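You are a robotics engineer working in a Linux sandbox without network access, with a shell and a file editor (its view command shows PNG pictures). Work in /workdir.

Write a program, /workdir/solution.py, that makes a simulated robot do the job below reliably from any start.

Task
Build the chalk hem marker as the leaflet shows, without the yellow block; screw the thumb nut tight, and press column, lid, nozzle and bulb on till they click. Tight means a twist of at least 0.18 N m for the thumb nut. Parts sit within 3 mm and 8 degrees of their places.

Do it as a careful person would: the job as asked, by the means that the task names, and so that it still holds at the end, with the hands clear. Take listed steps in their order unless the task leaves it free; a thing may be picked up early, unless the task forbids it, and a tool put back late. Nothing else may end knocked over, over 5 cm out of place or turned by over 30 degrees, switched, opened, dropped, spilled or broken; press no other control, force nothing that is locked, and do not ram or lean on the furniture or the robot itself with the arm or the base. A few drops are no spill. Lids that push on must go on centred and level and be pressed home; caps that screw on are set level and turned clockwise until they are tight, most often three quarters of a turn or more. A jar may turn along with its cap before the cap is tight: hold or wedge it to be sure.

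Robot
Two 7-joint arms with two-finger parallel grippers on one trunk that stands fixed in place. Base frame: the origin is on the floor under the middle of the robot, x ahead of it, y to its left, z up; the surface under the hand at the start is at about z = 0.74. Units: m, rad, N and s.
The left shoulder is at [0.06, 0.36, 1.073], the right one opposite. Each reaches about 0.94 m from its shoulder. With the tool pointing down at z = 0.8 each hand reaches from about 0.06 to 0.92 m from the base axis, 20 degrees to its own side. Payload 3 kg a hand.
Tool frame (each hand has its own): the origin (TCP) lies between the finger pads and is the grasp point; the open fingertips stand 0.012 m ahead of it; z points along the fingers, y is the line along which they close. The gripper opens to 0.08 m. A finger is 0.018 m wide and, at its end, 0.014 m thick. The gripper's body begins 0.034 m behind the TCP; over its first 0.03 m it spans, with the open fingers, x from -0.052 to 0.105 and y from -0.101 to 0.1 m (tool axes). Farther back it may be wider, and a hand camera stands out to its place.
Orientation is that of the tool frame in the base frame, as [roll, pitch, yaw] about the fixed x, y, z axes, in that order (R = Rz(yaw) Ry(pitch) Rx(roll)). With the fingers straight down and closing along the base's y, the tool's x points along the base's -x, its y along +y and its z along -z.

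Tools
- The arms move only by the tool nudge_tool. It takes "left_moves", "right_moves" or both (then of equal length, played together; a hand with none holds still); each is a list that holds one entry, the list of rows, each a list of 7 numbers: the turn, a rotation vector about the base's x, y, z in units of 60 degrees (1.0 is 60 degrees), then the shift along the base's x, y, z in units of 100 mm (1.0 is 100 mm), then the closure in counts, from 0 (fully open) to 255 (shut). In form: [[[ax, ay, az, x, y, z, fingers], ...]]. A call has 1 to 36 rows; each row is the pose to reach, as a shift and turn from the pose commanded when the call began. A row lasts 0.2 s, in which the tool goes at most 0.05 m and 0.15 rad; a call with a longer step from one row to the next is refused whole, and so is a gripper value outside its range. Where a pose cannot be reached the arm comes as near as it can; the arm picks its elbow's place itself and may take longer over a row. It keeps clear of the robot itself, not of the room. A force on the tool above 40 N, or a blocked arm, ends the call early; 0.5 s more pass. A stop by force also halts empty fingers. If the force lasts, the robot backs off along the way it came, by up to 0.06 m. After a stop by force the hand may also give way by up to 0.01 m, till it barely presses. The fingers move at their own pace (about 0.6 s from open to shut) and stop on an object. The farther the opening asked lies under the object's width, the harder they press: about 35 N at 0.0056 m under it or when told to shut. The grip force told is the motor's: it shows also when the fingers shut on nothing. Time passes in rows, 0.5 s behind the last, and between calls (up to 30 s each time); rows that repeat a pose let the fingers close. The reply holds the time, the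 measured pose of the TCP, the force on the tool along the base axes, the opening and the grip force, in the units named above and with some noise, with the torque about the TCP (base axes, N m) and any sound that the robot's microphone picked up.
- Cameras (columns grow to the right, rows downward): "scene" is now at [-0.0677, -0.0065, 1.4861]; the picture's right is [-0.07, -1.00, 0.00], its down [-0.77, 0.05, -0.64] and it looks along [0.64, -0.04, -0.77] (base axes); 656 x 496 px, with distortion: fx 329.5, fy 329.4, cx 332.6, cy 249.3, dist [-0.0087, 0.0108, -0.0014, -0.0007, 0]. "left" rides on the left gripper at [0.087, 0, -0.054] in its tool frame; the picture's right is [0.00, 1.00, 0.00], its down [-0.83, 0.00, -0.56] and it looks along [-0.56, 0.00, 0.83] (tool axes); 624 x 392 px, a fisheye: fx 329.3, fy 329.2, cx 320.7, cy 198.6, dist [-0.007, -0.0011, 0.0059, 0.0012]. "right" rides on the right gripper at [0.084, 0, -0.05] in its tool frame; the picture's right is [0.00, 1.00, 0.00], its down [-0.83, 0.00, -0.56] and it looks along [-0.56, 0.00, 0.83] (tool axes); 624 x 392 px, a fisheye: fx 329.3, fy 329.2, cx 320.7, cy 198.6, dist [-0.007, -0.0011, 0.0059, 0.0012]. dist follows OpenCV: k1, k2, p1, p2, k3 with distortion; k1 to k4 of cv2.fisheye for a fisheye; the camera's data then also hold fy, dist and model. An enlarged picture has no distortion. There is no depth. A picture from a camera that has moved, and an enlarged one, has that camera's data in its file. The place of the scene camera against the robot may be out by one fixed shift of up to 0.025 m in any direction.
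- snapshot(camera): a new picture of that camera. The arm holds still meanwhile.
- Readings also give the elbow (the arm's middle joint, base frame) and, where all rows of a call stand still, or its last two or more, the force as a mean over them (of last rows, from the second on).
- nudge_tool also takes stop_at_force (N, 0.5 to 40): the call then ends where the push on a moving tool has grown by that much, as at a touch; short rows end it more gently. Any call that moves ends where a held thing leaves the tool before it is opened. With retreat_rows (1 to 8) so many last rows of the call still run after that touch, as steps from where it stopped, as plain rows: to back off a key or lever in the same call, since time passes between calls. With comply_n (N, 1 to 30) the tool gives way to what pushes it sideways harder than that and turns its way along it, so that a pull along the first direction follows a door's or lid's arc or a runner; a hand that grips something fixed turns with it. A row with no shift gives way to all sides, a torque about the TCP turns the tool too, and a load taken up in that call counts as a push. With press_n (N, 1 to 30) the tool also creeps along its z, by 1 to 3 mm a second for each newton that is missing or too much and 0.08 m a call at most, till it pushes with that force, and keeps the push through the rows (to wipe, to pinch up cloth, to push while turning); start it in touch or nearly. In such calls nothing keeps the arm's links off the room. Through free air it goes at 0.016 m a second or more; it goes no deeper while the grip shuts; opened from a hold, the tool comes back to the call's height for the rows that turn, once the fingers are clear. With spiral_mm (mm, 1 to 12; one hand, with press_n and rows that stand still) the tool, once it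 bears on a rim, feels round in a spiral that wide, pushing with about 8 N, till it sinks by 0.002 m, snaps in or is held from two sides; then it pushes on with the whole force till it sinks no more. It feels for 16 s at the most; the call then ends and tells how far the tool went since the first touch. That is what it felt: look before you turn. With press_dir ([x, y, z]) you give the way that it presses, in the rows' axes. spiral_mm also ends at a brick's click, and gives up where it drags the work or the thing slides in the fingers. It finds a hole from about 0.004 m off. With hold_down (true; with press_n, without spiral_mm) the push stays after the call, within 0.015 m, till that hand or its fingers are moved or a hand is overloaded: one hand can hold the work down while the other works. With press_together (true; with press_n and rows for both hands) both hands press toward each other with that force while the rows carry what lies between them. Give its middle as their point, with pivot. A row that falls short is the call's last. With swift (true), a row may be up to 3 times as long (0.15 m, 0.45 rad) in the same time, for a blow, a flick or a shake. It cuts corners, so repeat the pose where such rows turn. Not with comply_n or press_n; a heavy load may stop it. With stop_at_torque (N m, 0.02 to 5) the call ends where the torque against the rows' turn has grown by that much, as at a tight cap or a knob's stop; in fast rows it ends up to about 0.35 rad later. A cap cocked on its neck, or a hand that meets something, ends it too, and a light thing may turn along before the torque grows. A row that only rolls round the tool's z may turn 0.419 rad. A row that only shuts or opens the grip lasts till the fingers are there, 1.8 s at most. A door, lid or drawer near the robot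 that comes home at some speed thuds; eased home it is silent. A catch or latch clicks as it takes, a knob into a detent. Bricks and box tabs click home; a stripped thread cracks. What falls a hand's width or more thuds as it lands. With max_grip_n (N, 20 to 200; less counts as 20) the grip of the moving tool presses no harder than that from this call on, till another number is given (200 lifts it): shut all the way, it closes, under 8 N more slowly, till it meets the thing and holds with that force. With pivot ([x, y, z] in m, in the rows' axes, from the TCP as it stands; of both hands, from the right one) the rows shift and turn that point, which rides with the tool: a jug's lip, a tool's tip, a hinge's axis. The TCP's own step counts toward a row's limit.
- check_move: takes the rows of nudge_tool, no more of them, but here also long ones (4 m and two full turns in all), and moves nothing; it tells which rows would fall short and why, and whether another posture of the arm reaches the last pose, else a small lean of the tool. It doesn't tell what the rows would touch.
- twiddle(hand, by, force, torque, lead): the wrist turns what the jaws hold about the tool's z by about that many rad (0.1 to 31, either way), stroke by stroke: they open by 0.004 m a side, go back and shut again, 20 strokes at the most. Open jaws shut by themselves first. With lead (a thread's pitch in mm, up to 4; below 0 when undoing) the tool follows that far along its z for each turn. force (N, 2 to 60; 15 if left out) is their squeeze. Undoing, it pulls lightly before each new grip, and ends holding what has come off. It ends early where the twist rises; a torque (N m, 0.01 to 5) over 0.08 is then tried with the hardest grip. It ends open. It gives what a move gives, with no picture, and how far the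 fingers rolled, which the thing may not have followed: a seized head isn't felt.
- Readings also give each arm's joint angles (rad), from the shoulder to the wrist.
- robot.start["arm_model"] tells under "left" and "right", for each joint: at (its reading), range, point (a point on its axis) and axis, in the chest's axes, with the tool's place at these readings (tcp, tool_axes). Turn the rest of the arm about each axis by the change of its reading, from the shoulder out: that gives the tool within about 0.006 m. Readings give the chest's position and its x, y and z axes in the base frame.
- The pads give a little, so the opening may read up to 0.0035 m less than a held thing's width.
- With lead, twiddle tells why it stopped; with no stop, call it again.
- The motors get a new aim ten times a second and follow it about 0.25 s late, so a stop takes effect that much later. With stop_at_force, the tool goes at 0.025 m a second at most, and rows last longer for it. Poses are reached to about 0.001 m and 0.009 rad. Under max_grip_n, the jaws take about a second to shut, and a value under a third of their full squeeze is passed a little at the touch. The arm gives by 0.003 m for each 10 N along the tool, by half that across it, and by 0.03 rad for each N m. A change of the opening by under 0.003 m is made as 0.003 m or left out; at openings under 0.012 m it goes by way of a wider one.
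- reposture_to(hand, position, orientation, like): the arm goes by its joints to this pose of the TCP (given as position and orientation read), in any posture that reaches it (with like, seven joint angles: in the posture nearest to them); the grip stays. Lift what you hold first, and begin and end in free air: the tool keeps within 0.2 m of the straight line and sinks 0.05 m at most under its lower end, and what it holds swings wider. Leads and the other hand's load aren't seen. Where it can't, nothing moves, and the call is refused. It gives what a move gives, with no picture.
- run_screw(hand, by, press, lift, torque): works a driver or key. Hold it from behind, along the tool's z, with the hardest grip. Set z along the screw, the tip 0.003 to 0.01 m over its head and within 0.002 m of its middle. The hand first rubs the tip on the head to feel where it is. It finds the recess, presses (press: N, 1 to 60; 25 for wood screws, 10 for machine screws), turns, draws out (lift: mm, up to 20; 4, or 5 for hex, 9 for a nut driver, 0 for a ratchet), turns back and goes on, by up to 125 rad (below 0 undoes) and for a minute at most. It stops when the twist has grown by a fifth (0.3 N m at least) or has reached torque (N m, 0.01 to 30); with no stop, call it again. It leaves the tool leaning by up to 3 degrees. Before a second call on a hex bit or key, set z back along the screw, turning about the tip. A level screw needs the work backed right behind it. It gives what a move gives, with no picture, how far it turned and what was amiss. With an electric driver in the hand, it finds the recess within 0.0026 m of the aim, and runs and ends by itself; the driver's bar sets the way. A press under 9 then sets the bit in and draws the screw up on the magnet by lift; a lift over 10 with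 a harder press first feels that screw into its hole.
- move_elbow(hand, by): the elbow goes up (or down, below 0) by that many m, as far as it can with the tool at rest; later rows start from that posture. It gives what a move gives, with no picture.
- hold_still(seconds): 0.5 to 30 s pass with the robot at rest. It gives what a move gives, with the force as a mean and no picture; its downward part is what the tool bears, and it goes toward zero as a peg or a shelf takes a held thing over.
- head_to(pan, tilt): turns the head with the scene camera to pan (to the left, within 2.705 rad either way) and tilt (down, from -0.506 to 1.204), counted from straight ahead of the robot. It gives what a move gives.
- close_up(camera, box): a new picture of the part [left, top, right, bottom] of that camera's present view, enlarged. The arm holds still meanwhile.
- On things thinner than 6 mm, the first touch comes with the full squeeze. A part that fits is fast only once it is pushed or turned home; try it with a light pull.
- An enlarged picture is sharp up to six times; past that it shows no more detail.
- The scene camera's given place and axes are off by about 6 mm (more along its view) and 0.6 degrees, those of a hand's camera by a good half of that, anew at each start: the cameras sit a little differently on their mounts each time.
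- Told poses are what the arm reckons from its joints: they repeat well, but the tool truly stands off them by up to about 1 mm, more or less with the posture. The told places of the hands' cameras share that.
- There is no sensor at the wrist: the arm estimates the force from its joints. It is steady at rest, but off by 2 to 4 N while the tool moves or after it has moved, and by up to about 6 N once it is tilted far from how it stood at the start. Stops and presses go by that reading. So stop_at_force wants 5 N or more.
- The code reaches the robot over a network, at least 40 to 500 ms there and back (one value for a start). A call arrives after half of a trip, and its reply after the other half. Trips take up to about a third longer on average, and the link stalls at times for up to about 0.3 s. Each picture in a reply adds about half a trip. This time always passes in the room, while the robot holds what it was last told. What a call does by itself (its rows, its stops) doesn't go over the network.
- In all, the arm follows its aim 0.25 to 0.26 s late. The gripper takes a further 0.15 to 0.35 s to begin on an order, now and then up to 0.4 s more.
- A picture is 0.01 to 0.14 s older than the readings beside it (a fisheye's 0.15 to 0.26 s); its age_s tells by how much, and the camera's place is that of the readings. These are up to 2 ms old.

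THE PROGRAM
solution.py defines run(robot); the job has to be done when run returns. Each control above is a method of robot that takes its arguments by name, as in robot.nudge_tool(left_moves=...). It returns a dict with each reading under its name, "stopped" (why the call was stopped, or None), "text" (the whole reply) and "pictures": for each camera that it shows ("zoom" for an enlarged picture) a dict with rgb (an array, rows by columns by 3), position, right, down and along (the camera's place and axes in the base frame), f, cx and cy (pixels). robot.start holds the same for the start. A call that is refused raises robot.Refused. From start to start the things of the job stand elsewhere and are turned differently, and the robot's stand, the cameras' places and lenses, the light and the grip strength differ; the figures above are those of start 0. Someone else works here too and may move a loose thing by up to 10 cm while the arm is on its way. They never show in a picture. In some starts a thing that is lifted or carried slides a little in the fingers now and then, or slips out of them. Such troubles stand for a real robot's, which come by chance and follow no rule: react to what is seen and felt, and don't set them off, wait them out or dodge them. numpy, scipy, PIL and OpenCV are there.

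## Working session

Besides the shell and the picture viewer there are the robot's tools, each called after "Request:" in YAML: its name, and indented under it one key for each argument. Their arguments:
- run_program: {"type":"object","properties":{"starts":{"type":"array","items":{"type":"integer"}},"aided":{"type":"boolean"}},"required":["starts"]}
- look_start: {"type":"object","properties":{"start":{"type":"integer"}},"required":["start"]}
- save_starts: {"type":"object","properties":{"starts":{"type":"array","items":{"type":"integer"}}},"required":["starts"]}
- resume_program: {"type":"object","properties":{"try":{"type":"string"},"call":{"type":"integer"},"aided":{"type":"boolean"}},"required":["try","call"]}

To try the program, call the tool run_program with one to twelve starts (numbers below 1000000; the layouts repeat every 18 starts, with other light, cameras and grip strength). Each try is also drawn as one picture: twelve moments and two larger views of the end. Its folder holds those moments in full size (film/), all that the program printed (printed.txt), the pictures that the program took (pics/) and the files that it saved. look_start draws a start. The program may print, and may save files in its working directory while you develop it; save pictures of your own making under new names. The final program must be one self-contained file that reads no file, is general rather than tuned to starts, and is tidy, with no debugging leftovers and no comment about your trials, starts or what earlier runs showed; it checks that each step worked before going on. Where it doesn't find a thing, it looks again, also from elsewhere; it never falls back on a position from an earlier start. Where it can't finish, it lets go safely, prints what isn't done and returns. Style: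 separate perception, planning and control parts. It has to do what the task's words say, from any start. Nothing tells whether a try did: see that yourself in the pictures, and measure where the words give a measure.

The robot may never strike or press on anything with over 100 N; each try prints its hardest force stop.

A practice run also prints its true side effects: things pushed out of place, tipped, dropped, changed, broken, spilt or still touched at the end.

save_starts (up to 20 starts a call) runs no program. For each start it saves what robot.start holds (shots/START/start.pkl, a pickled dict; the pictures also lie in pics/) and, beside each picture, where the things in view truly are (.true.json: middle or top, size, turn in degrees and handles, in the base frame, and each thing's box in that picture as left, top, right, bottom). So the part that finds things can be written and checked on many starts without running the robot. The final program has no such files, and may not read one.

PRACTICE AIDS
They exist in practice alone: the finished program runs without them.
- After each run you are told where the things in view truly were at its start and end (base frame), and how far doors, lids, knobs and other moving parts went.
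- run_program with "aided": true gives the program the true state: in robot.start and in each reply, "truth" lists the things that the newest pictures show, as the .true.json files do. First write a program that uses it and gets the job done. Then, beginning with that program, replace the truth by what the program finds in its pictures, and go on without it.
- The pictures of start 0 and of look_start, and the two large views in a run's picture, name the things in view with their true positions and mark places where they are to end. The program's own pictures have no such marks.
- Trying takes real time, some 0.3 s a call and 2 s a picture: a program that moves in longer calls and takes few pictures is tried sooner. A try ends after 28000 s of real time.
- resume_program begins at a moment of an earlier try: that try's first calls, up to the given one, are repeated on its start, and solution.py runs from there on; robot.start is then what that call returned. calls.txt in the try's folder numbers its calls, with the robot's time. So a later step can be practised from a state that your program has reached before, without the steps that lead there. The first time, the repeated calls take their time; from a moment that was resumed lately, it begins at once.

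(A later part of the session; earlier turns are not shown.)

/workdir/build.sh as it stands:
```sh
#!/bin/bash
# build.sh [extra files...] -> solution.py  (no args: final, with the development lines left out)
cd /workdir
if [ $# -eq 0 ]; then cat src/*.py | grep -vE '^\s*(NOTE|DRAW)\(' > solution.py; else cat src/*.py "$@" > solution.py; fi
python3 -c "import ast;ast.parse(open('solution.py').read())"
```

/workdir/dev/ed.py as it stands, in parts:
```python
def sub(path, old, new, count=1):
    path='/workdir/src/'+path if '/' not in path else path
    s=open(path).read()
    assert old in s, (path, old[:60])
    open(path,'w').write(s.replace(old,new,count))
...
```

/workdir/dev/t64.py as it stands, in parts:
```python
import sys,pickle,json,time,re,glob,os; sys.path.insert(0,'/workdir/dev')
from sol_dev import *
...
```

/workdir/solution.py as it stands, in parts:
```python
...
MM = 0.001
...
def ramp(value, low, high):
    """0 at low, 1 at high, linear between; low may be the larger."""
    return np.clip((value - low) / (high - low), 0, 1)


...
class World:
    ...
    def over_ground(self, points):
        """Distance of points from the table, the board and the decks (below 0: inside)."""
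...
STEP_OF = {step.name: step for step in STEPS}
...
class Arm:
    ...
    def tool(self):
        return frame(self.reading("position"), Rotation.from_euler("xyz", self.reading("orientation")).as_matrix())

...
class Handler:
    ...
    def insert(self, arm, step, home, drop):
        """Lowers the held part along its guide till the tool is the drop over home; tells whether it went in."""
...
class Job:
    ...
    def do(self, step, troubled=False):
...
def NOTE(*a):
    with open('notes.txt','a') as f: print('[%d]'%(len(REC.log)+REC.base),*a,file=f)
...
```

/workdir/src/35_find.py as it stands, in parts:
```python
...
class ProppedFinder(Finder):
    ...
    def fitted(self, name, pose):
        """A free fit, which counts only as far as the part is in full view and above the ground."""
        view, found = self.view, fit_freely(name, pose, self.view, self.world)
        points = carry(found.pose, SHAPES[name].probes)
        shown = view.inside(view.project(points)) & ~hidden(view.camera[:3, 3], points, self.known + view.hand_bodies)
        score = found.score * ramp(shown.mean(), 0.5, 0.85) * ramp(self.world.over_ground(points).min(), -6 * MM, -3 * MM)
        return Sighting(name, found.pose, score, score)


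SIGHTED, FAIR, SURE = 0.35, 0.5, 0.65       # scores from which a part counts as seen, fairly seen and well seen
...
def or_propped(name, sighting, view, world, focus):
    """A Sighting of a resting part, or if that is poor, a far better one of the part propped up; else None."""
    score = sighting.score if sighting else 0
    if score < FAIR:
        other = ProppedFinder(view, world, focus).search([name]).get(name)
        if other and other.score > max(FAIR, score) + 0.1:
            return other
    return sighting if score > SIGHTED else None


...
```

```bash
cd /workdir; cat src/85_handle.py src/90_job.py
```

```text
# =============================================================================
# The job: handling
# =============================================================================

PRESSES = (22, 32)      # the forces (N) with which a click is sought
TIGHT = 0.18            # the twist (N m) that the nut has to bear
STROKE, STROKES = 240 * DEG, 9      # so many strokes of this length run the nut down the six turns of its thread
ANY_YAW = np.arange(0, 360, 15) * DEG
NUT_GAP = 0.06          # the opening between two strokes
NUT_HOLD = 3.5 * MM     # how far the fingertips stay over the sleeve, whose corners stand out from the nut


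class Handler:
    """Picks parts up, puts them down and fits them."""

    def __init__(self, rig, lookout):
        self.rig, self.lookout, self.world = rig, lookout, rig.world
        self.fast = set()       # the parts that have clicked or are tight
        self.taken = None       # the part that was picked up last, and where it lay
        self.strokes = 0        # how many long strokes that part has had since

    def approach(self, name, plan):
        """Plans a transfer and brings the open hand behind its grasp, with the part seen from there."""
        world, transfer = self.world, None
        for _ in range(5):
            if name not in world.poses:
                self.lookout.search(name)
            if name in world.doubtful:
                self.lookout.study(name)
                transfer = None
            busy = next((hand for hand, arm in self.rig.arms.items() if not arm.parked), None)
            transfer = transfer or plan(self.rig.models, world, name, busy)
            if not transfer:
                world.doubtful.add(name)
                raise Trouble(f"there is no way to take the {name}")
            arm = self.rig.arms[transfer.hand]
            NOTE("plan", name, transfer.hand, transfer.final, round(transfer.cost, 1), "slant", round(angle_between(transfer.pick[:3, 2], -Z) / DEG), round(angle_between((transfer.goal @ transfer.grip.tool)[:3, 2], -Z) / DEG), "tcp", (transfer.grip.tool[:3, 3] / MM).round(1))
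            arm.opening = transfer.opening
            self.rig.go(arm, backed(transfer.pick, BACK_OFF))
            self.lookout.inspect(arm, name)
            transfer = adapted(transfer, arm.model, world, name)
            if transfer and name not in world.doubtful and arm.near(backed(transfer.pick, BACK_OFF), 0.012, 0.15):
                return transfer
        raise Trouble(f"the {name} does not keep still")

    def grasp(self, arm, name, transfer):
        grip = transfer.grip
        arm.opening = transfer.opening
        arm.glide(backed(transfer.pick, BACK_OFF - 0.01), 0.02)
        blocked = arm.creep(transfer.pick, TOUCH) and not arm.near(transfer.pick, 2 * MM)
        if not blocked:
            arm.set_fingers(0)
        NOTE("grasp", name, blocked, arm.gap, arm.reading("finger_force"), DELTA(transfer.pick, arm.tool))
        if blocked or not arm.gripping or not -grip.give < arm.gap - grip.width < 2 * MM:
            self.release(arm, transfer.opening, backed(arm.aim, BACK_OFF))
            arm.model.shunned.append(transfer.pick)
            self.world.doubtful.add(name)
            raise Trouble(f"the fingers did not close on the {name}")
        short = carry(inverse(arm.tool), transfer.pick[:3, 3]) * (1, 0, 1)
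        arm.cargo, arm.cargo_width = (SHAPES[name], shifted(inverse(grip.tool), short)), grip.width
        self.taken, self.strokes = (name, transfer.pick @ inverse(grip.tool)), 0
        del self.world.poses[name]
        self.fast.discard(name)
        self.rig.link.clicked = False
        arm.glide(shifted(arm.aim, 0.012 * Z), 0.006)

    def release(self, arm, opening, retreat):
        arm.cargo = None
        arm.set_fingers(opening)
        arm.glide(retreat, settle=SETTLE)

    def set_down(self, arm, name, goal):
        """Puts the held part down at a pose on the board, or as near to it as it comes."""
        shape = SHAPES[name]
        tool = goal @ inverse(arm.cargo[1])
        self.rig.go(arm, shifted(tool, 0.03 * Z))
        arm.creep(shifted(tool, -4 * MM * Z), 6, 1.5 * MM)
        NOTE("set down", DELTA(tool, arm.tool))
        self.world.poses[name] = pose = self.world.rested(shape, settled(name, arm.tool @ arm.cargo[1]))
        if pose[2, 2] < 0.99:
            self.world.doubtful.add(name)
        self.release(arm, min(arm.gap + 2 * RELEASE, OPEN), backed(arm.aim, BACK_OFF))

    def put_back(self):
        """Sets what a hand holds down where it was taken from."""
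        for arm in self.rig.arms.values():
            if arm.cargo:
                self.set_down(arm, *self.taken)

    def let_go(self):
        """Lowers what a hand still holds till it meets something, and lets go of it there."""
        for arm in self.rig.arms.values():
            if arm.cargo:
                arm.creep(shifted(arm.aim, (self.world.board[2, 3] - arm.aim[2, 3]) * Z), TOUCH)
                self.release(arm, min(arm.gap + RELEASE, OPEN), shifted(arm.aim, 0.06 * Z))

    def fit(self, arm, step, transfer):
        """Brings the held part onto its guide and down it, presses it if it clicks, and lets go."""
        world, entry = self.world, step.entry * MM
        drop = min(step.drops, key=lambda drop: abs(drop * MM - (transfer.goal - seat_of(step, world))[2, 3])) * MM

        def seat():
            return nearest_spin(seat_of(step, world), step.symmetry, transfer.goal)

        def tool_at(height):
            return shifted(seat(), height * Z) @ inverse(arm.cargo[1])

        pressed = False
        for _ in range(4):
            self.lookout.sight_seat(arm, step, tool_at(entry + HOVER))
            gap = arm.gap
            arm.glide(tool_at(entry + HOVER), 0.01)
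            arm.trim(tool_at(entry + 3 * MM))
            if abs(arm.gap - gap) > 2 * MM:     # the part has slid, or has sprung back into shape
                self.lookout.sight_held(arm, step.name)
                arm.trim(tool_at(entry + 3 * MM))
            if self.insert(arm, step, tool_at(0), drop):
                if step.fixing != "clicks" or self.press(arm, step) or pressed:
                    break
                pressed = True      # with no click it may stand beside its peg, so it is set on once more
            arm.glide(shifted(arm.aim, (tool_at(entry + HOVER) - arm.aim)[2, 3] * Z), 0.005)
        else:
            arm.model.shunned.append(tool_at(0))
            raise Trouble(f"the {step.name} did not go in")
        clear = shifted(arm.aim, (tool_at(entry + HOVER + 0.015) - arm.aim)[2, 3] * Z)
        world.poses[step.name] = seat_of(step, world)
        self.release(arm, transfer.grip.width + RELEASE, clear)

    def finish(self, arm, step):
        """Makes a part that was let go on its guide fast, and sees that it sits in its place."""
        try:
            if step.fixing == "screws" and step.name not in self.fast:
                arm = self.screw(step)
                self.lookout.find_marker(arm)
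                self.world.poses[step.name] = seat_of(step, self.world)
            if step.fixing == "clicks" and step.name not in self.fast:
                arm = self.press_on_top(step)
            if not self.lookout.confirm(arm, step):
                raise Trouble(f"the {step.name} does not sit in its place")
        except Trouble:
            del self.world.poses[step.name]
            raise
        self.world.built.append(step.name)

    def insert(self, arm, step, home, drop):
        """Lowers the held part along its guide till the tool is the drop over home; tells whether it went in."""
        def height():
            return (arm.tool - home)[2, 3]

        def is_in():
            return height() < drop + step.play or self.rig.link.clicked

        stuck_at = np.inf
        for feel in (False, True, False, True):
            if height() < stuck_at - 2 * MM:
                arm.creep(shifted(arm.aim, ((drop or -4 * MM) - height()) * Z), TOUCH, 2 * MM)
                NOTE("down", DELTA(home, arm.tool), arm.reading("wrist_force"), self.rig.link.readings.get("heard"))
            if not is_in():
                stuck_at = height()
                arm.bear_down(feel)
                NOTE("feel" if feel else "bear", DELTA(home, arm.tool), EXTRA(self.rig.link.readings))
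            if is_in() or (feel and height() > (step.entry - 2) * MM):
                break
        return is_in()

    def press(self, arm, step):
        """Pushes straight down, each time harder, till the part has clicked; tells whether it has."""
        for force in PRESSES:
            NOTE("before press", (arm.tool[:3, 3] / MM).round(1))
            arm.creep(shifted(arm.aim, -0.018 * Z), force, 1 * MM)
            NOTE("press", force, (arm.tool[:3, 3] / MM).round(1), arm.reading("wrist_force"), self.rig.link.readings.get("heard"))
            if self.rig.link.clicked:
                self.fast.add(step.name)
                return True
        return False

    def hover_over(self, name, height, opening, yaws=ANY_YAW, without=(), arms=None):
        """Takes a hand, fingers down, over a part. Gives its arm, and its pose with the tips at a height on it."""
        position = self.world.poses[name][:3, 3] + (height + FINGERTIP) * Z
        for arm in arms or self.rig.readiest():
            pose = plan_upright(arm.model, arm.tool, position, yaws, Obstacles(self.world, without), opening)
            if pose is not None:
                arm.opening = opening
                self.rig.go(arm, shifted(pose, 0.025 * Z))
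                return arm, pose
        raise Trouble(f"the {name} cannot be reached from above")

    def gauge_height(self):
        """Touches the base with each hand, and brings the world to the height that they feel."""
        errors = []
        for arm in self.rig.readiest():
            try:
                _, pose = self.hover_over("base", BASE_TOP * MM, 0, without=["base"], arms=[arm])
            except Trouble:
                continue
            arm.glide(shifted(pose, 8 * MM * Z), 0.01)
            if arm.creep(shifted(pose, -8 * MM * Z), 6, 1 * MM):
                errors.append((arm.tool - pose)[2, 3])
            NOTE("touch", arm.hand, errors, arm.tool[2, 3], arm.reading("wrist_force"))
            arm.glide(shifted(pose, 0.04 * Z))
        errors = [error for error in errors if abs(error) < 6 * MM]
        if errors:
            self.rig.move_world(frame(np.mean(errors) * Z))

    def press_on_top(self, step):
        """Presses a part home with shut fingers; gives the arm that did it."""
        arm, pose = self.hover_over(step.name, SHAPES[step.name].corners[:, 2].max() + 5 * MM, 0, without=[step.name])
        arm.creep(shifted(pose, -8 * MM * Z), TOUCH, 2 * MM)
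        self.press(arm, step)
        arm.opening = 0.04
        arm.glide(shifted(pose, 0.04 * Z), settle=SETTLE)
        return arm

    def square_nozzle(self):
        """Turns the nozzle, which has play on its peg, in line with the base by a pinch on its flats."""
        world, opening = self.world, 0.032
        arm, pose = self.hover_over("nozzle", 28 * MM, opening, heading(world.poses["base"]) + np.radians([90, 270]))
        if not arm.creep(pose, TOUCH):
            arm.set_fingers(0, LIGHT)
        self.release(arm, opening, shifted(pose, 0.05 * Z))
        world.poses["nozzle"] = seat_of(STEP_OF["nozzle"], world)

    def screw(self, step):
        """Runs the nut that sits on its stud down with a light grip, and tightens it; gives the arm that did it."""
        world = self.world
        world.poses[step.name] = before = seat_of(step, world)
        arm, pose = self.hover_over(step.name, NUT_HOLD, NUT_GAP)
        view = arm.picture(carry(world.poses["sleeve"], SHAPES["sleeve"].corners), 25)
        top = carry(world.poses["sleeve"], SHAPES["sleeve"].corners[:, 2].max() * Z)
        self.lookout.follow_marker(arm, {"sleeve": top}, view)
        world.poses[step.name] = seat_of(step, world)
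        pose = shifted(pose, (world.poses[step.name] - before)[:3, 3])
        arm.glide(shifted(pose, 0.02 * Z))
        try:
            if arm.creep(pose, TOUCH):
                raise Trouble("the fingers do not get round the nut")
            while self.strokes < STROKES:
                self.take_nut(arm, LIGHT)
                self.strokes += 1
                self.turn_nut(arm, STROKE)
                arm.set_fingers(NUT_GAP)
            firm = 0
            for _ in range(20):
                firm = firm + 1 if self.tighten(arm) >= TIGHT else 0
                if firm == 2:
                    self.fast.add(step.name)
                    return arm
            raise Trouble("the nut did not get tight")
        finally:
            self.release(arm, NUT_GAP, shifted(arm.aim, 0.04 * Z))

    def take_nut(self, arm, squeeze):
        arm.wind_back(STROKE)
        arm.set_fingers(0, squeeze)
        self.check_nut(arm)

    def turn_nut(self, arm, angle):
        arm.roll(angle)
        self.check_nut(arm)

    def check_nut(self, arm):
        if abs(arm.gap - STEP_OF["nut"].pinches[0].width * MM) > 2.5 * MM:
            raise Trouble("the nut is not between the fingers")

    def tighten(self, arm):
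        """A short, slow stroke with a firm grip, in which the pads slip over one corner of a tight nut.

        Gives the most twist that the nut bore in it, counted from what the arm reads before and after.
        """
        self.take_nut(arm, FIRM)
        torques = [arm.reading("ft_torque")[2]]
        for _ in range(7):
            self.turn_nut(arm, 5 * DEG)
            torques.append(arm.reading("ft_torque")[2])
        NOTE("tighten", arm.gap, arm.reading("finger_force"), torques, self.rig.link.readings.get("heard"))
        arm.set_fingers(NUT_GAP)
        idle = np.linspace(torques[0], arm.reading("ft_torque")[2], len(torques))
        NOTE("twist", round(np.convolve(torques - idle, np.ones(3) / 3, "valid").max(), 2))
        return np.convolve(torques - idle, np.ones(3) / 3, "valid").max()


# =============================================================================
# The job: the order of the work
# =============================================================================

TRIES = 8       # how often a piece of work is begun anew


class Job:
    def __init__(self, robot):
        self.rig = Rig(robot)
        self.world = self.rig.world
        self.lookout = Lookout(self.rig)
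        self.handler = Handler(self.rig, self.lookout)

    def build(self):
        self.persist(self.lookout.survey, self.rig.park)
        self.persist(self.handler.gauge_height, self.lookout.refresh)
        for step in STEPS:
            self.bring_out(step)
        for step in STEPS:
            self.do(step)
        for _ in range(3):
            if not self.put_right():
                break

    def put_right(self):
        """Looks the finished marker over and mends what is amiss; tells whether anything was."""
        world = self.world
        missed = self.persist(self.lookout.review, self.lookout.refresh)
        for step in missed:
            world.built.remove(step.name)
            del world.poses[step.name]
            self.do(step, troubled=True)
        askew = abs(short_roll(world.poses["base"], world.poses["nozzle"])) > 4 * DEG
        if askew:
            self.persist(self.handler.square_nozzle, self.lookout.refresh)
        return askew or bool(missed)

    def persist(self, work, recover, troubled=False):
        """Gives what the work gives; after trouble it recovers and begins anew."""
        for attempt in range(TRIES):
            try:
                if troubled or attempt:
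                    recover()
                return work()
            except Trouble as trouble:
                NOTE("TROUBLE", trouble)
                if attempt == TRIES - 1:
                    raise
                print(f"Looking again: {trouble}.")

    def bring_out(self, step):
        """Lays a step's part in the open if the marker would come to stand in the way to it."""
        def work():
            if will_be_shut_in(self.rig.models, self.world, step.name):
                self.transfer(step, plan_afresh)

        self.persist(work, self.take_stock)

    def do(self, step, troubled=False):
        def work():
            for _ in range(4):
                if step.name not in self.world.built:
                    self.transfer(step, plan_transfer)
            if step.name not in self.world.built:
                raise Trouble(f"the {step.name} does not come to lie so that it can be fitted")

        self.persist(work, functools.partial(self.recover, step), troubled)

    def transfer(self, step, plan):
        """Takes a step's part, and fits it or sets it down for a better grip."""
        transfer = self.handler.approach(step.name, plan)
        arm = self.rig.arms[transfer.hand]
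        self.handler.grasp(arm, step.name, transfer)
        if transfer.final:
            self.handler.fit(arm, step, transfer)
            self.handler.finish(arm, step)
        else:
            self.handler.set_down(arm, step.name, transfer.goal)

    def take_stock(self):
        self.handler.put_back()
        self.lookout.refresh()

    def recover(self, step):
        """Empties the hands and looks at everything anew; a part that has got to its place is finished there."""
        self.take_stock()
        if step.name not in self.world.poses or step.name in self.world.doubtful:
            arm, seated = self.lookout.look_at_guide(step)
            if seated:
                self.handler.finish(arm, step)

    def wind_up(self):
        """Empties the hands, takes them out of the way, and tells what is not done."""
        for chore in (self.handler.put_back, self.handler.let_go, self.rig.park):
            try:
                chore()
            except Trouble as trouble:
                print(f"While clearing the hands: {trouble}.")
        missing = [step.name for step in STEPS if step.name not in self.world.built]
        loose = [step.name for step in STEPS
                 if step.fixing != "rests" and step.name not in self.handler.fast and step.name not in missing]
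        for fault, names in (("not fitted", missing), ("not made fast", loose)):
            if names:
                print(f"Not done; {fault}: {', '.join(names)}.")
        if not missing and not loose:
            print("The hem marker is built.")


def run(robot):
    job = Job(robot)
    try:
        job.build()
    except Trouble as trouble:
        print(f"Giving up: {trouble}.")
    finally:
        job.wind_up()
```

```bash
cd /workdir; cat src/70_control.py dev/tail.py
```

```text
# =============================================================================
# Control
# =============================================================================

CALL_ROWS, CALL_TURN = 36, 2.6      # the most that one call takes
SETTLE = 4                          # rows of rest before a picture
TOUCH = 8                           # the force (N) that counts as meeting something
LIGHT, FIRM, HARD = 20, 40, 200     # limits (N) to the grip
SLIP = "left the tool"              # how a stop is told when the fingers have lost their hold


class Trouble(Exception):
    """A step did not go as planned; the message says how."""


def camera_pose(picture):
    axes = np.array([picture["right"], picture["down"], picture["along"]], float).T
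    return frame(picture["position"], Rotation.from_matrix(axes).as_matrix())


class Link:
    """The robot, with its latest readings."""

    def __init__(self, robot):
        self.robot, self.readings = robot, robot.start
        self.clicked = False    # whether a click was heard since this was last cleared

    def call(self, name, **arguments):
        try:
            reply = getattr(self.robot, name)(**arguments)
        except self.robot.Refused as refusal:
            raise Trouble(f"{name} was refused: {refusal}") from refusal
        if "left_position" in reply:
            self.readings = reply
        self.clicked |= any(word in str(reply.get("heard")) for word in ("snap", "click"))
        return reply


class Camera:
    """Takes enlarged pictures; told is its nominal mount, and mount the calibrated one."""

    def __init__(self, link, name, told):
        self.link, self.name = link, name
        self.lens = link.robot.start["pictures"][name]
        self.told = self.mount = told
        self.grey = np.full(3, 128.0)

    def pixels(self, local):
        """Where points in the camera's frame fall in its whole picture, near enough to aim by."""
        off_axis = np.linalg.norm(local[:, :2], axis=1, keepdims=True)
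        angle = np.arctan2(off_axis, local[:, 2:])
        radius = angle if self.lens.get("model") == "fisheye" else np.tan(np.minimum(angle, 1.4))
        return self.lens["f"] * radius * local[:, :2] / np.maximum(off_axis, 1e-9) + (self.lens["cx"], self.lens["cy"])

    def picture(self, carrier, points, border=8):
        """A View that shows the points; carrier is the pose of what the camera rides on."""
        size = np.array(self.lens["rgb"].shape[1::-1])
        pixels = np.clip(self.pixels(carry(inverse(carrier @ self.mount), points)), 0, size)
        half = np.maximum(np.ptp(pixels, axis=0) / 2 + border, size.max() / 13)
        middle = np.clip((pixels.min(0) + pixels.max(0)) / 2, 20, size - 20)
        box = np.r_[np.maximum(middle - half, 0), np.minimum(middle + half, size)]
        picture = self.link.call("close_up", camera=self.name, box=[int(round(v)) for v in box])["pictures"]["zoom"]
        return View(picture, camera_pose(picture) @ inverse(self.told), self.mount, self.grey)


class Arm:
    """One arm with its hand and the hand's camera."""

    def __init__(self, link, hand):
        self.link, self.hand = link, hand
        start = link.robot.start
        self.model = ArmModel(start["arm_model"][hand], np.array(start["chest position"]))
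        self.camera = Camera(link, hand, inverse(self.tool) @ camera_pose(start["pictures"][hand]))
        self.aim = self.tool        # the pose last commanded
        self.opening = self.gap     # the opening last commanded
        self.cargo = None           # the shape of what it holds, and that part's pose in the tool's frame
        self.cargo_width = 0.0      # how wide that part is between the pads, unless they squash it
        self.lost_at = None         # where a part last slipped out
        self.parking = frame((0.64, np.sign(self.model.shoulder[1]) * 0.46, 1.03), DOWN)

    def reading(self, name):
        return self.link.readings[f"{self.hand}_{name}"]

    @property
    def tool(self):
        return frame(self.reading("position"), Rotation.from_euler("xyz", self.reading("orientation")).as_matrix())

    @property
    def gap(self):
        return self.reading("finger_gap")

    @property
    def gripping(self):
        return self.gap > 3 * MM and self.reading("finger_force") > 2

    @property
    def joints(self):
        return np.array(self.reading("joint angles"))

    @property
    def parked(self):
        return np.linalg.norm((self.tool - self.parking)[:3, 3]) < 0.03

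    def rows(self, poses):
        closure = int(round(255 * (1 - np.clip(self.opening / OPEN, 0, 1))))
        return [[*(turn_vector(pose[:3, :3] @ self.aim[:3, :3].T) / (60 * DEG)).round(5).tolist(),
                 *((pose[:3, 3] - self.aim[:3, 3]) / 0.1).round(5).tolist(), closure] for pose in poses]

    def follow(self, poses, settle=0, **options):
        """Runs through the poses, then rests for settle rows; gives the last reply."""
        poses = list(poses) + [poses[-1]] * settle
        while poses:
            turns = [np.linalg.norm(turn_vector(pose[:3, :3] @ self.aim[:3, :3].T)) for pose in poses[:CALL_ROWS]]
            count = next((k for k, angle in enumerate(turns) if angle > CALL_TURN), len(turns))
            batch, poses = poses[:count], poses[count:]
            reply = self.link.call("nudge_tool", **{f"{self.hand}_moves": [self.rows(batch)]}, **options)
            cut_short = reply["stopped"] or not self.near(batch[-1])
            self.aim = self.tool if cut_short else batch[-1]
            if self.cargo and (not self.gripping or SLIP in (reply["stopped"] or "")):
                self.cargo, self.lost_at = None, self.tool[:3, 3]
                raise Trouble(f"the part slipped out of the {self.hand} hand")
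            if cut_short:
                break
        return reply

    def glide(self, goal, step=0.015, settle=0):
        """Goes straight to a pose through free air."""
        if self.follow(straight(self.aim, goal, step), settle)["stopped"]:
            raise Trouble(f"the {self.hand} hand was stopped on its way")

    def near(self, pose, shift=0.012, angle=0.07):
        tool = self.tool
        return (np.linalg.norm(tool[:3, 3] - pose[:3, 3]) < shift
                and np.linalg.norm(turn_vector(tool[:3, :3] @ pose[:3, :3].T)) < angle)

    def creep(self, goal, force, step=4 * MM, settle=1):
        """Goes slowly toward a pose; tells whether it met something on the way."""
        return bool(self.follow(straight(self.aim, goal, step), settle, stop_at_force=force)["stopped"])

    def bear_down(self, feel):
        """Pushes gently straight down; if it is to feel, also round in a spiral for the way in."""
        self.follow([self.aim] * 5, press_n=10, press_dir=[0, 0, -1], **({"spiral_mm": 4} if feel else {}))
        self.aim = self.tool

    def trim(self, pose):
        """Goes to a pose close by, and takes out what the arm falls short of it."""
        self.glide(pose, 0.01, SETTLE)
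        error = (pose - self.tool)[:3, 3]
        if np.linalg.norm(error) > 0.8 * MM:
            self.follow([shifted(self.aim, error)], SETTLE)
            self.aim = pose

    def raise_elbow(self):
        """Brings the elbow, which wanders as the arm moves, back up to where the plans have it."""
        planned, real = self.model.forward(np.array([self.model.solve(self.aim)[0][0], self.joints]))[1][:, 3]
        if np.linalg.norm(planned - real) > 0.05 and planned[2] > real[2] + 5 * MM:
            self.link.call("move_elbow", hand=self.hand, by=round(planned[2] - real[2] + 0.01, 3))

    def roll(self, angle):
        """Turns the tool about its own z, as long as the fingers keep what hold they have."""
        angles = np.linspace(0, angle, int(abs(angle) / 0.4) + 2)[1:]
        stop = self.follow([self.aim @ frame(rotation=turn(a * Z)) for a in angles])["stopped"]
        if stop and SLIP not in stop:
            raise Trouble(f"the {self.hand} hand was stopped in its turn")

    def wind_back(self, stroke):
        """Turns the tool to where it has room for a clockwise stroke."""
        model = self.model
        self.roll(model.roll_sign * (model.roll_range.mean() - self.joints[6]) - stroke / 2)
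        self.raise_elbow()

    def set_fingers(self, opening, squeeze=HARD):
        """Opens the fingers, or shuts them till they press; waits for them if they are late."""
        self.opening = opening
        for _ in range(3):
            self.follow([self.aim], settle=1, max_grip_n=squeeze)
            if self.gap > opening - 3.5 * MM if opening else self.reading("finger_force") > 2:
                break

    def picture(self, points, border=8, of_cargo=False):
        view = self.camera.picture(self.tool, points, border)
        view.hand_bodies = hand_bodies(view.tool, self.gap)
        if self.cargo and not of_cargo:
            view.hand_bodies.append((self.cargo[0], view.tool @ self.cargo[1]))
        return view


class Rig:
    """Both arms, moved one at a time and clear of all that is known of the table."""

    def __init__(self, robot):
        self.link = Link(robot)
        self.arms = {hand: Arm(self.link, hand) for hand in HANDS}
        self.models = {hand: arm.model for hand, arm in self.arms.items()}
        self.scene = Camera(self.link, "scene", camera_pose(robot.start["pictures"]["scene"]))
        self.world = World(frame((0.6, 0, BOARD_TOP)))

    def turn_head(self, pan, tilt):
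        self.link.call("head_to", pan=pan, tilt=tilt)
        picture = self.link.call("snapshot", camera="scene")["pictures"]["scene"]
        self.scene = Camera(self.link, "scene", camera_pose(picture))

    def move_world(self, motion):
        """Corrects all that was seen, and the place from which the scene camera saw it."""
        self.world.move(motion)
        self.scene.mount = motion @ self.scene.mount

    def readiest(self):
        """Both arms; one that is out already comes first."""
        return sorted(self.arms.values(), key=lambda arm: arm.parked)

    def arm_for(self, point):
        """The arm that is out already if the point is near the middle, else the one on its side."""
        busy = [arm for arm in self.arms.values() if not arm.parked and abs(point[1]) < 0.1]
        return busy[0] if busy else self.arms["left" if point[1] > 0 else "right"]

    def go(self, arm, goal):
        """Takes a hand to a pose and lets it come to rest there; the other hand is parked first."""
        self.park(but=arm)
        self.travel(arm, goal, SETTLE)

    def lower_to(self, arm, goal):
        """Like go; the last stretch is made slowly and from above, as a held part may have slid down."""
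        self.park(but=arm)
        self.travel(arm, shifted(goal, 0.018 * Z), 2, 3 * MM)
        arm.creep(goal, TOUCH, settle=SETTLE)

    def park(self, but=None):
        for arm in self.arms.values():
            if arm is not but and not arm.parked:
                self.travel(arm, arm.parking, 1, 0.03)

    def travel(self, arm, goal, settle, tolerance=1.5 * MM):
        for _ in range(3):
            arm.raise_elbow()
            rows = plan_route(arm.model, arm.joints, arm.aim, goal, Obstacles(self.world), arm.gap, arm.cargo)
            if rows is None and not (arm.parked or goal is arm.parking):
                self.travel(arm, arm.parking, 1, 0.03)
                continue
            if rows is None:
                break
            if arm.follow(rows, settle)["stopped"]:
                raise Trouble(f"the {arm.hand} hand was stopped on its way")
            if arm.near(goal, tolerance, max(7 * tolerance, 0.02)):
                arm.raise_elbow()
                return
            arm.aim, tolerance = arm.tool, tolerance + 1 * MM
        arm.model.shunned.append(goal)
        raise Trouble(f"the {arm.hand} hand finds no way to where it is needed")




# ---- development only ----
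import pickle as _pickle, time as _time, traceback as _tb
class _Recorder:
    def __init__(s, robot):
        s._r=robot; s.start=robot.start; s.Refused=robot.Refused; s.log=[]; s.base=0; s.t0=_time.time()
    def __getattr__(s,name):
        f=getattr(s._r,name)
        def g(**k):
            try: r=f(**k)
            except s.Refused as e:
                s.log.append((name,k,str(e))); raise
            q=dict(r); q['pictures']={c:{a:b for a,b in p.items() if a!='rgb'} for c,p in r.get('pictures',{}).items()}
            s.log.append((name,k,q))
            if r.get('clock',0)>_CAP: raise SystemError('time cap')
            return r
        return g
_run=run
_CAP=1700
TRIES=6
def run(robot):
    rec=_Recorder(robot)
    globals()['REC']=rec
    try: _run(rec)
    finally:
        _pickle.dump((rec.start,rec.log),open('log.pkl','wb'))
        print('real %.0f s, cpu %.0f s'%(_time.time()-rec.t0,_time.process_time()))
_N=[0]
def NOTE(*a):
    with open('notes.txt','a') as f: print('[%d]'%(len(REC.log)+REC.base),*a,file=f)
def DELTA(a,b):
    return 'd%s r%s'%(' '.join('%.1f'%v for v in (b-a)[:3,3]*1e3),' '.join('%.1f'%v for v in turn_vector(b[:3,:3]@a[:3,:3].T)/DEG))
def EXTRA(r): return {k:(v[:70] if isinstance(v,str) and k=='stopped' and 'force on the tool changed' in v else v) for k,v in r.items() if not k.startswith(('left_','right_','chest','head','pictures','text','clock','truth','stopped in','left joints','right joints')) and v is not None}
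SOUND=EXTRA
def DRAW(view,bodies,label):
    im=np.ascontiguousarray(np.clip(view.image*1.2,0,255).astype(np.uint8))
    for i,(sh,T) in enumerate(bodies):
        if len(sh.edge_ends)<3 or sh is SHAPES['leaflet'] or not view.inside(view.project(carry(T,sh.probes))).any(): continue
        l=outline(sh,T,view,[b for j,b in enumerate(bodies) if j!=i],count=150)
        for q,r in zip(l.pixels,l.rim): cv2.circle(im,(int(q[0]*16),int(q[1]*16)),16,(0,255,0) if r else (255,0,255),-1,cv2.LINE_AA,4)
    im=np.ascontiguousarray(im[::-1,::-1]); cv2.putText(im,label,(5,28),0,.9,(255,255,0),2,cv2.LINE_AA)
    cv2.imwrite('d%03d_%d.jpg'%(len(REC.log)+REC.base,_N[0]),im[...,::-1]); _N[0]+=1
_do=Job.do
def _do_marked(self,step,troubled=False):
    r=self.rig
    st=dict(start=r.link.robot.start,readings={k:v for k,v in r.link.readings.items() if k!='pictures'},board=r.world.board,poses=r.world.poses,built=r.world.built,doubtful=r.world.doubtful,scene=(r.scene.mount,r.scene.grey),
        arms={h:(a.camera.mount,a.camera.grey,a.aim,a.opening) for h,a in r.arms.items()},call=len(REC.log)+REC.base,fast=self.handler.fast)
    if step.name in r.world.built: return
    if 1:
        _pickle.dump(st,open('cp_%s.pkl'%step.name.split()[0],'wb')); NOTE('=====',step.name,'t=%.0f'%r.link.readings['clock'])
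    _do(self,step,troubled)
Job.do=_do_marked
def _RESUME_HOOK(job,st): pass
np.set_printoptions(legacy='1.25',suppress=True)
```

```bash
cd /workdir; cat > /tmp/e.py <<'EOF'
import sys; sys.path.insert(0,'/workdir/dev')
from ed import *
sub('src/35_find.py','''        if other and other.score > max(FAIR, score) + 0.1:
''','''        if other and other.score > SURE:
''')
sub('src/35_find.py','''    """A Sighting of a resting part, or if that is poor, a far better one of the part propped up; else None."""
''','''    """A Sighting of a resting part, or if that is poor, a good one of the part propped up; else None."""
''')
sub('src/35_find.py','''        score = found.score * ramp(shown.mean(), 0.5, 0.85) * ramp(self.world.over_ground(points).min(), -6 * MM, -3 * MM)
''','''        lowest = self.world.over_ground(points).min()
        score = found.score * ramp(shown.mean(), 0.5, 0.85) * ramp(lowest, -6 * MM, -3 * MM)
''')
sub('src/90_job.py','''TRIES = 8       # how often a piece of work is begun anew
''','''TRIES = 8                                       # how often a piece of work is begun anew
SETBACKS = Trouble, ValueError, cv2.error       # a fit may also fail in its sums, where a picture shows too little
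''')
sub('src/90_job.py','''            except Trouble as trouble:
                NOTE("TROUBLE", trouble)
''','''            except SETBACKS as trouble:
                NOTE("TROUBLE", trouble)
''')
sub('src/90_job.py','''            except Trouble as trouble:
                print(f"While clearing''','''            except SETBACKS as trouble:
                print(f"While clearing''')
sub('src/90_job.py','''    except Trouble as trouble:
        print(f"Giving up''','''    except SETBACKS as trouble:
        print(f"Giving up''')
EOF
cat dev/ed.py; python3 /tmp/e.py; ./build.sh; awk 'length>120' solution.py; python3 dev/undefined.py; sed -n 270,285p runs/025_start103/calls.txt | cut -c1-200; ls runs/026_start103/*.pkl; cat runs/026_start103/notes.txt | tail -40 | cut -c1-200
```

```text
def sub(path, old, new, count=1):
    path='/workdir/src/'+path if '/' not in path else path
    s=open(path).read()
    assert old in s, (path, old[:60])
    open(path,'w').write(s.replace(old,new,count))
def cut(path, a, b, new):
    path='/workdir/src/'+path if '/' not in path else path
    s=open(path).read()
    i=s.index(a); j=s.index(b,i) if b else len(s)
    open(path,'w').write(s[:i]+new+s[j:])
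unused ['run', 'side']
unused methods ['run']
unknown attrs []
270 524.1 s nudge_tool
271 524.2 s close_up
272 524.5 s close_up
273 525.4 s nudge_tool
274 528.6 s nudge_tool
275 530.0 s nudge_tool
276 531.2 s nudge_tool
277 533.4 s nudge_tool
278 537.0 s nudge_tool
279 537.1 s close_up
280 537.2 s close_up
281 537.4 s close_up
282 537.5 s close_up
283 537.7 s close_up
284 537.8 s close_up
285 538.0 s close_up
runs/026_start103/cp_blue.pkl
runs/026_start103/cp_bulb.pkl
runs/026_start103/cp_carriage.pkl
runs/026_start103/cp_column.pkl
runs/026_start103/cp_jar.pkl
runs/026_start103/cp_lid.pkl
runs/026_start103/cp_nozzle.pkl
runs/026_start103/cp_nut.pkl
runs/026_start103/cp_pipe.pkl
runs/026_start103/cp_red.pkl
runs/026_start103/cp_sieve.pkl
runs/026_start103/cp_sleeve.pkl
runs/026_start103/log.pkl
[273] down d-0.2 -0.0 0.2 r-0.1 0.2 0.6 [1.6, -0.1, 0.5] snap
[273] before press [706.2 109.4 879.2]
[274] press 22 [707.6 109.8 878.7] [0.7, -0.1, 2.0] None
[277] seated lid 0.84 0.84 0 d0.5 -0.6 0.8 r-0.0 -0.1 0.0
[277] ===== nozzle t=546
[282] study nozzle [(0.95, 90), (0.97, 90)] d-0.7 -0.1 -0.1 r-0.1 0.3 0.1
[282]  
[282] plan nozzle right False 3.2 slant 23 68 tcp [11.1  0.  42.5]
[284] inspect nozzle (0.89, array([ 0.3, -0.3, -0.1]), 90.2)
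[287] grasp nozzle False 0.0176 28.1 d-0.1 0.3 -0.9 r-0.1 0.1 0.2
[291] set down d0.4 0.4 -0.3 r-0.2 0.2 -0.3
[293] plan nozzle right True 0.5 slant 12 12 tcp [-0.  -0.6 46.9]
[295] inspect nozzle (0.85, array([-0.2,  0.5,  0.7]), 0.7)
[298] grasp nozzle False 0.0176 28.0 d-0.3 -0.6 -0.2 r-0.0 -0.1 0.1
[303] held nozzle 0.84 d0.4 0.1 0.4 r-0.1 0.8 0.2 gap 0.0176
[304] guide carriage 0.94 0 d-1.3 -0.4 0.0 r0.0 -0.0 -0.7
[307] down d0.4 -1.0 5.4 r0.3 -0.3 -0.1 [1.3, -0.5, 1.5] None
[308] bear d0.2 -1.0 4.7 r0.2 -0.3 -0.1 {}
[308] before press [666.7 108.8 879.6]
[309] press 22 [666.9 109.4 874.8] [-2.5, -2.9, 2.6] snap
[312] seated nozzle 0.67 0.59 0 d0.7 -0.4 0.5 r-0.3 -0.2 -0.1
[312] ===== pipe t=629
[316] study pipe [(0.92, 2), (0.91, 1)] d0.5 -0.2 -0.1 r1.5 -1.6 -0.9
[316]  
[316] plan pipe right True 1.0 slant 1 0 tcp [ 0.  0. 23.]
[318] inspect pipe (0.9, array([ 0.3, -0.4, -0.5]), 0.4)
[321] grasp pipe False 0.0533 27.4 d0.4 0.2 -0.8 r-0.1 -0.0 -0.3
[325] held pipe 0.98 d0.1 0.1 0.2 r0.2 0.2 -0.2 gap 0.0533
[326] guide lid 0.84 0 d1.2 0.5 0.0 r0.0 -0.0 0.0
[326] guide nozzle 0.76 0 d-0.7 0.2 0.0 r-0.0 0.0 -0.1
[330] down d0.1 -0.1 -0.1 r-0.2 -0.2 -0.2 [0.9, 0.5, 2.1] None
[333] seated pipe 0.99 0.94 0 d0.2 -0.4 0.8 r0.3 0.4 0.6
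[333] ===== bulb t=670
[337] study bulb [(0.94, 78), (0.95, 78)] d-0.6 0.3 -0.2 r-0.0 -0.2 -0.1
[337]  
[337] plan bulb left True 1.4 slant 23 56 tcp [-2.5  0.  40.7]
[341] inspect bulb (0.95, array([-2.5, -0.4, -1.2]), 77.7)
[344] grasp bulb False 0.0292 24.6 d-0.6 -0.3 -0.2 r0.2 -0.4 -0.0
[349] guide carriage 0.6 0 d-1.3 -0.8 0.0 r0.0 -0.0 0.5
[352] held bulb 0.9 d0.5 -0.0 0.3 r0.2 0.2 0.0 gap 0.0364
```

```bash
cd /workdir; cat > dev/hook_lid.py <<'EOF'
def _RESUME_HOOK(job,st):
    for arm in job.rig.arms.values():
        arm.aim=arm.tool; arm.opening=0 if arm.gap<0.07 else arm.gap
        if not arm.parked: arm.lost_at=arm.tool[:3,3]
    job.world.poses.pop('lid')
    job.do(STEP_OF['lid'],troubled=True)
EOF
python3 resume.py 026_start103 lid dev/hook_lid.py; tail -30 solution.py | cut -c1-150; head -20 runs/025_start103/printed.txt
```

```text
call 259
    if 1:
        _pickle.dump(st,open('cp_%s.pkl'%step.name.split()[0],'wb')); NOTE('=====',step.name,'t=%.0f'%r.link.readings['clock'])
    _do(self,step,troubled)
Job.do=_do_marked
def _RESUME_HOOK(job,st): pass
np.set_printoptions(legacy='1.25',suppress=True)
_CP='eJzNWgdUU0nbpguoIFjWbnYtq6hsQkIgigyC61VcBCuIIoZwIdGQsCkKuCgWRHdjJSpYEAtrRxAES3RERETFggUbVooNQdeyiuI/tyTSzX7f95+z93gu9868M/PO88w7897HxJisZQ00IK9od

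def _resumed(rec):
    import base64,zlib
    st=_pickle.loads(zlib.decompress(base64.b64decode(_CP))); now=rec.start
    for p in st['start']['pictures'].values(): p['rgb']=np.zeros(p['rgb'],np.uint8)
    rec.start=st['start']; rec.base=st['call']
    job=Job(rec); r=job.rig; r.link.readings=now if 'left_position' in now else st['readings']
    r.world.board=st['board']; r.world.poses=st['poses']; r.world.built=st['built']; r.world.doubtful=st.get('doubtful',set()); r.scene.mount,r.scene.
    for h,a in r.arms.items(): a.camera.mount,a.camera.grey,a.aim,a.opening=st['arms'][h]
    job.lookout.survey=job.handler.gauge_height=lambda:None; job.handler.fast=st.get('fast',set())
    _RESUME_HOOK(job,st)
    global Job_
    real=Job
    globals()['Job']=lambda robot:job
    try: _run0(rec)
    finally: globals()['Job']=real
_run0=_run; _run=_resumed
def _RESUME_HOOK(job,st):
    for arm in job.rig.arms.values():
        arm.aim=arm.tool; arm.opening=0 if arm.gap<0.07 else arm.gap
        if not arm.parked: arm.lost_at=arm.tool[:3,3]
    job.world.poses.pop('lid')
    job.do(STEP_OF['lid'],troubled=True)
Looking again: the sleeve is not where it was.
Looking again: the part slipped out of the right hand.
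Looking again: the lid is not where it seemed to be.
Looking again: the lid is not where it seemed to be.
Looking again: the lid is not where it seemed to be.
Looking again: the lid is not where it seemed to be.
Looking again: the lid is not where it seemed to be.
Looking again: the lid is not where it seemed to be.
Giving up: the lid is not where it seemed to be.
Not done; not fitted: lid, nozzle, pipe, bulb.
```

Request:
resume_program:
  try: "025_start103"
  call: 277
  aided: true

```text
start 103: the program ran to its end; ended at 889 s after 163 calls; force stops 0; side effects: none; picture: runs/028_start103/film.png
truly, at the start (base frame, m): hem marker base middle [0.69, 0.117, 0.763], turned -88.0 degrees; blue gauge block middle [0.724, 0.478, 0.763], turned 79.0 degrees; red gauge block middle [0.508, 0.385, 0.756], turned -61.0 degrees; marker carriage middle [0.554, 0.107, 0.764], turned -164.0 degrees; top sleeve middle [0.535, 0.2, 0.76], turned 16.0 degrees; chalk jar middle [0.8, 0.05, 0.77], turned 42.0 degrees; chalk sieve middle [0.518, -0.222, 0.755], turned 58.0 degrees; feed pipe middle [0.802, -0.123, 0.759], turned -171.0 degrees; scale column middle [0.736, 0.268, 0.811], turned -88.0 degrees; thumb nut middle [0.59, 0.324, 0.754], turned -147.0 degrees; jar lid middle [0.751, -0.202, 0.756], turned -165.0 degrees; fan nozzle middle [0.6, -0.173, 0.76], turned 133.0 degrees; puffer bulb middle [0.609, -0.061, 0.766], turned -105.0 degrees; hem marker work board middle [0.65, 0.116, 0.75], turned -88.0 degrees; yellow gauge block middle [0.734, 0.358, 0.759], turned -78.0 degrees
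truly, at the end (base frame, m): hem marker base middle [0.691, 0.115, 0.763], turned -89.0 degrees; blue gauge block middle [0.704, 0.067, 0.795], turned -89.0 degrees; red gauge block middle [0.704, 0.067, 0.816], turned -179.0 degrees; marker carriage middle [0.693, 0.113, 0.838], turned -89.0 degrees; top sleeve middle [0.703, 0.067, 0.864], turned -89.0 degrees; chalk jar middle [0.708, 0.112, 0.849], turned -67.0 degrees; chalk sieve middle [0.708, 0.112, 0.86], turned -74.0 degrees; feed pipe middle [0.688, 0.112, 0.879], turned -89.0 degrees; scale column middle [0.703, 0.067, 0.826], turned -179.0 degrees; thumb nut middle [0.703, 0.067, 0.88], turned 95.0 degrees; jar lid middle [0.708, 0.112, 0.87], turned 105.0 degrees; fan nozzle middle [0.654, 0.111, 0.853], turned -90.0 degrees; puffer bulb middle [0.707, 0.159, 0.856], turned 115.0 degrees; yellow gauge block middle [0.734, 0.358, 0.759], turned -78.0 degrees; hem marker work board middle [0.651, 0.116, 0.75], turned -88.0 degrees
Looking again: the part slipped out of the right hand.
Looking again: no hand has a view of the lid.
The hem marker is built.
real 763 s, cpu 95 s
```

```bash
cd /workdir; grep -n "" runs/028_start103/notes.txt | head -60 | cut -c1-220; ls runs/028_start103/*.jpg | head -30 | xargs -n1 basename | tr '\n' ' '
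```

```text
1:[259] ===== lid t=533
2:[267] refresh 0.9 {'bulb': (0.95, 1), 'yellow block': (0.94, 0), 'nozzle': (0.91, 3), 'pipe': (0.89, 1), 'lid': (0.43, False)} missing []
3:[269] marker 0.81 0 d-1.0 -0.2 -0.2 r0.0 0.1 -0.6
4:[270] on guide 0.02 d-0.6 0.1 0.1 r0.3 0.6 0.0
5:[275] study lid [(0.84, 23), (0.74, 23)] d0.5 -0.2 0.4 r-0.1 -0.2 -0.5
6:[275]  
7:[275] plan lid right True 0.7 slant 11 12 tcp [ 0.6  0.  12.9]
8:[277] inspect lid (0.53, array([ 0.5, -0. , -0.1]), 23.1)
9:[281] grasp lid False 0.0338 27.6 d0.1 -0.3 -0.2 r-0.2 0.2 -0.0
10:[283] TROUBLE the part slipped out of the right hand
11:[291] refresh 0.89 {'bulb': (0.95, 0), 'yellow block': (0.94, 0), 'nozzle': (0.9, 0), 'pipe': (0.9, 2), 'lid': (0.54, False)} missing []
12:[293] marker 0.81 0 d-0.2 0.3 -0.1 r0.0 0.1 0.1
13:[294] on guide 0.02 d-0.3 0.1 -0.2 r-0.0 0.3 -0.0
14:[297] TROUBLE no hand has a view of the lid
15:[305] refresh 0.91 {'bulb': (0.95, 0), 'yellow block': (0.94, 0), 'pipe': (0.9, 0), 'nozzle': (0.89, 0), 'lid': (0.54, 123)} missing []
16:[307] marker 0.79 0 d0.0 -0.0 -0.1 r0.0 0.1 -0.0
17:[308] on guide 0.03 d-0.7 0.1 0.2 r-0.1 0.5 -0.0
18:[313] study lid [(0.79, 23), (0.82, 23)] d0.6 0.1 -0.4 r-0.5 0.6 2.3
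19:[313]  
20:[313] plan lid right True 0.5 slant 11 12 tcp [-0.6  0.  12.9]
21:[315] inspect lid (0.56, array([ 0.2,  0.6, -0. ]), 23.3)
22:[319] grasp lid False 0.0335 27.0 d0.2 -0.2 0.4 r-0.3 -0.2 0.0
23:[323] held lid 0.86 d0.2 -0.1 0.3 r1.1 -0.1 -0.6 gap 0.0335
24:[324] guide jar 0.85 0 d1.5 0.8 0.0 r0.0 0.0 -0.0
25:[327] down d0.5 -0.1 1.4 r0.2 -0.2 0.2 [-1.2, -0.4, 8.0] None
26:[327] before press [707.2 110.  876.8]
27:[328] press 22 [708.7 110.5 872.1] [-2.6, -1.7, 2.6] snap
28:[331] seated lid 0.86 0.85 0 d1.9 0.1 0.8 r0.0 -0.1 0.0
29:[331] ===== nozzle t=667
30:[336] study nozzle [(0.95, 90), (0.96, 90)] d-0.8 -0.3 0.1 r-0.2 0.3 0.1
31:[336]  
32:[336] plan nozzle right False 3.2 slant 23 68 tcp [11.1  0.  42.5]
33:[338] inspect nozzle (0.89, array([ 0.1, -0.2, -0.1]), 90.3)
34:[341] grasp nozzle False 0.0176 27.7 d0.1 0.6 0.4 r-0.4 -0.1 -0.1
35:[345] set down d0.7 0.1 0.1 r-0.3 0.2 0.2
36:[347] plan nozzle right True 0.5 slant 12 12 tcp [-0.  -0.6 46.9]
37:[349] inspect nozzle (0.83, array([ 0.5, -1. ,  0.8]), 0.7)
38:[352] grasp nozzle False 0.0176 27.8 d-0.3 0.6 0.1 r-0.0 0.2 0.0
39:[357] held nozzle 0.8 d0.3 0.3 0.3 r-0.6 0.7 0.0 gap 0.0176
40:[358] guide carriage 0.93 0 d-1.1 -0.5 0.0 r-0.0 0.0 -0.9
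41:[362] down d0.4 -0.2 4.8 r-0.2 -0.1 -0.2 [0.9, -0.7, 0.4] None
42:[362] before press [666.9 110.4 879.9]
43:[363] press 22 [666.7 110.5 874.8] [-0.1, -2.2, 2.2] snap
44:[366] seated nozzle 0.66 0.54 0 d0.5 -0.1 0.6 r-0.2 0.7 -0.2
45:[366] ===== pipe t=781
46:[370] study pipe [(0.93, 2), (0.9, 1)] d0.8 -0.3 -0.2 r1.4 -1.7 -0.9
47:[370]  
48:[370] plan pipe right True 1.0 slant 1 0 tcp [ 0.  0. 23.]
49:[372] inspect pipe (0.91, array([ 0.4, -0.1, -0.6]), 0.5)
50:[375] grasp pipe False 0.0533 28.6 d0.4 0.1 -0.9 r0.1 -0.3 -0.0
51:[379] held pipe 0.97 d0.0 0.0 0.1 r0.3 0.3 -0.1 gap 0.0533
52:[380] guide lid 0.84 0 d0.5 0.5 0.0 r-0.0 0.0 0.0
53:[380] guide nozzle 0.76 0 d0.1 0.1 0.0 r-0.0 -0.0 -0.4
54:[384] down d0.8 0.5 0.2 r0.3 0.1 0.2 [-1.4, -1.3, 2.4] None
55:[387] seated pipe 0.99 0.94 0 d0.8 0.3 0.8 r0.2 0.0 0.5
56:[387] ===== bulb t=822
57:[391] study bulb [(0.93, 78), (0.94, 78)] d-0.8 0.6 -0.4 r0.0 -1.1 -0.4
58:[391]  
59:[391] plan bulb left True 1.4 slant 23 56 tcp [-2.5  0.  40.7]
60:[395] inspect bulb (0.95, array([-2.4, -0.4, -1.2]), 77.6)
d267_0.jpg d269_1.jpg d270_2.jpg d275_3.jpg d275_4.jpg d277_5.jpg d291_6.jpg d293_7.jpg d294_8.jpg d305_9.jpg d307_10.jpg d308_11.jpg d313_12.jpg d313_13.jpg d315_14.jpg d323_15.jpg d324_16.jpg d331_17.jpg d336_18.jpg d336_19.jpg d338_20.jpg d349_21.jpg d357_22.jpg d358_23.jpg d366_24.jpg d370_25.jpg d370_26.jpg d372_27.jpg d379_28.jpg d380_29.jpg 
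```

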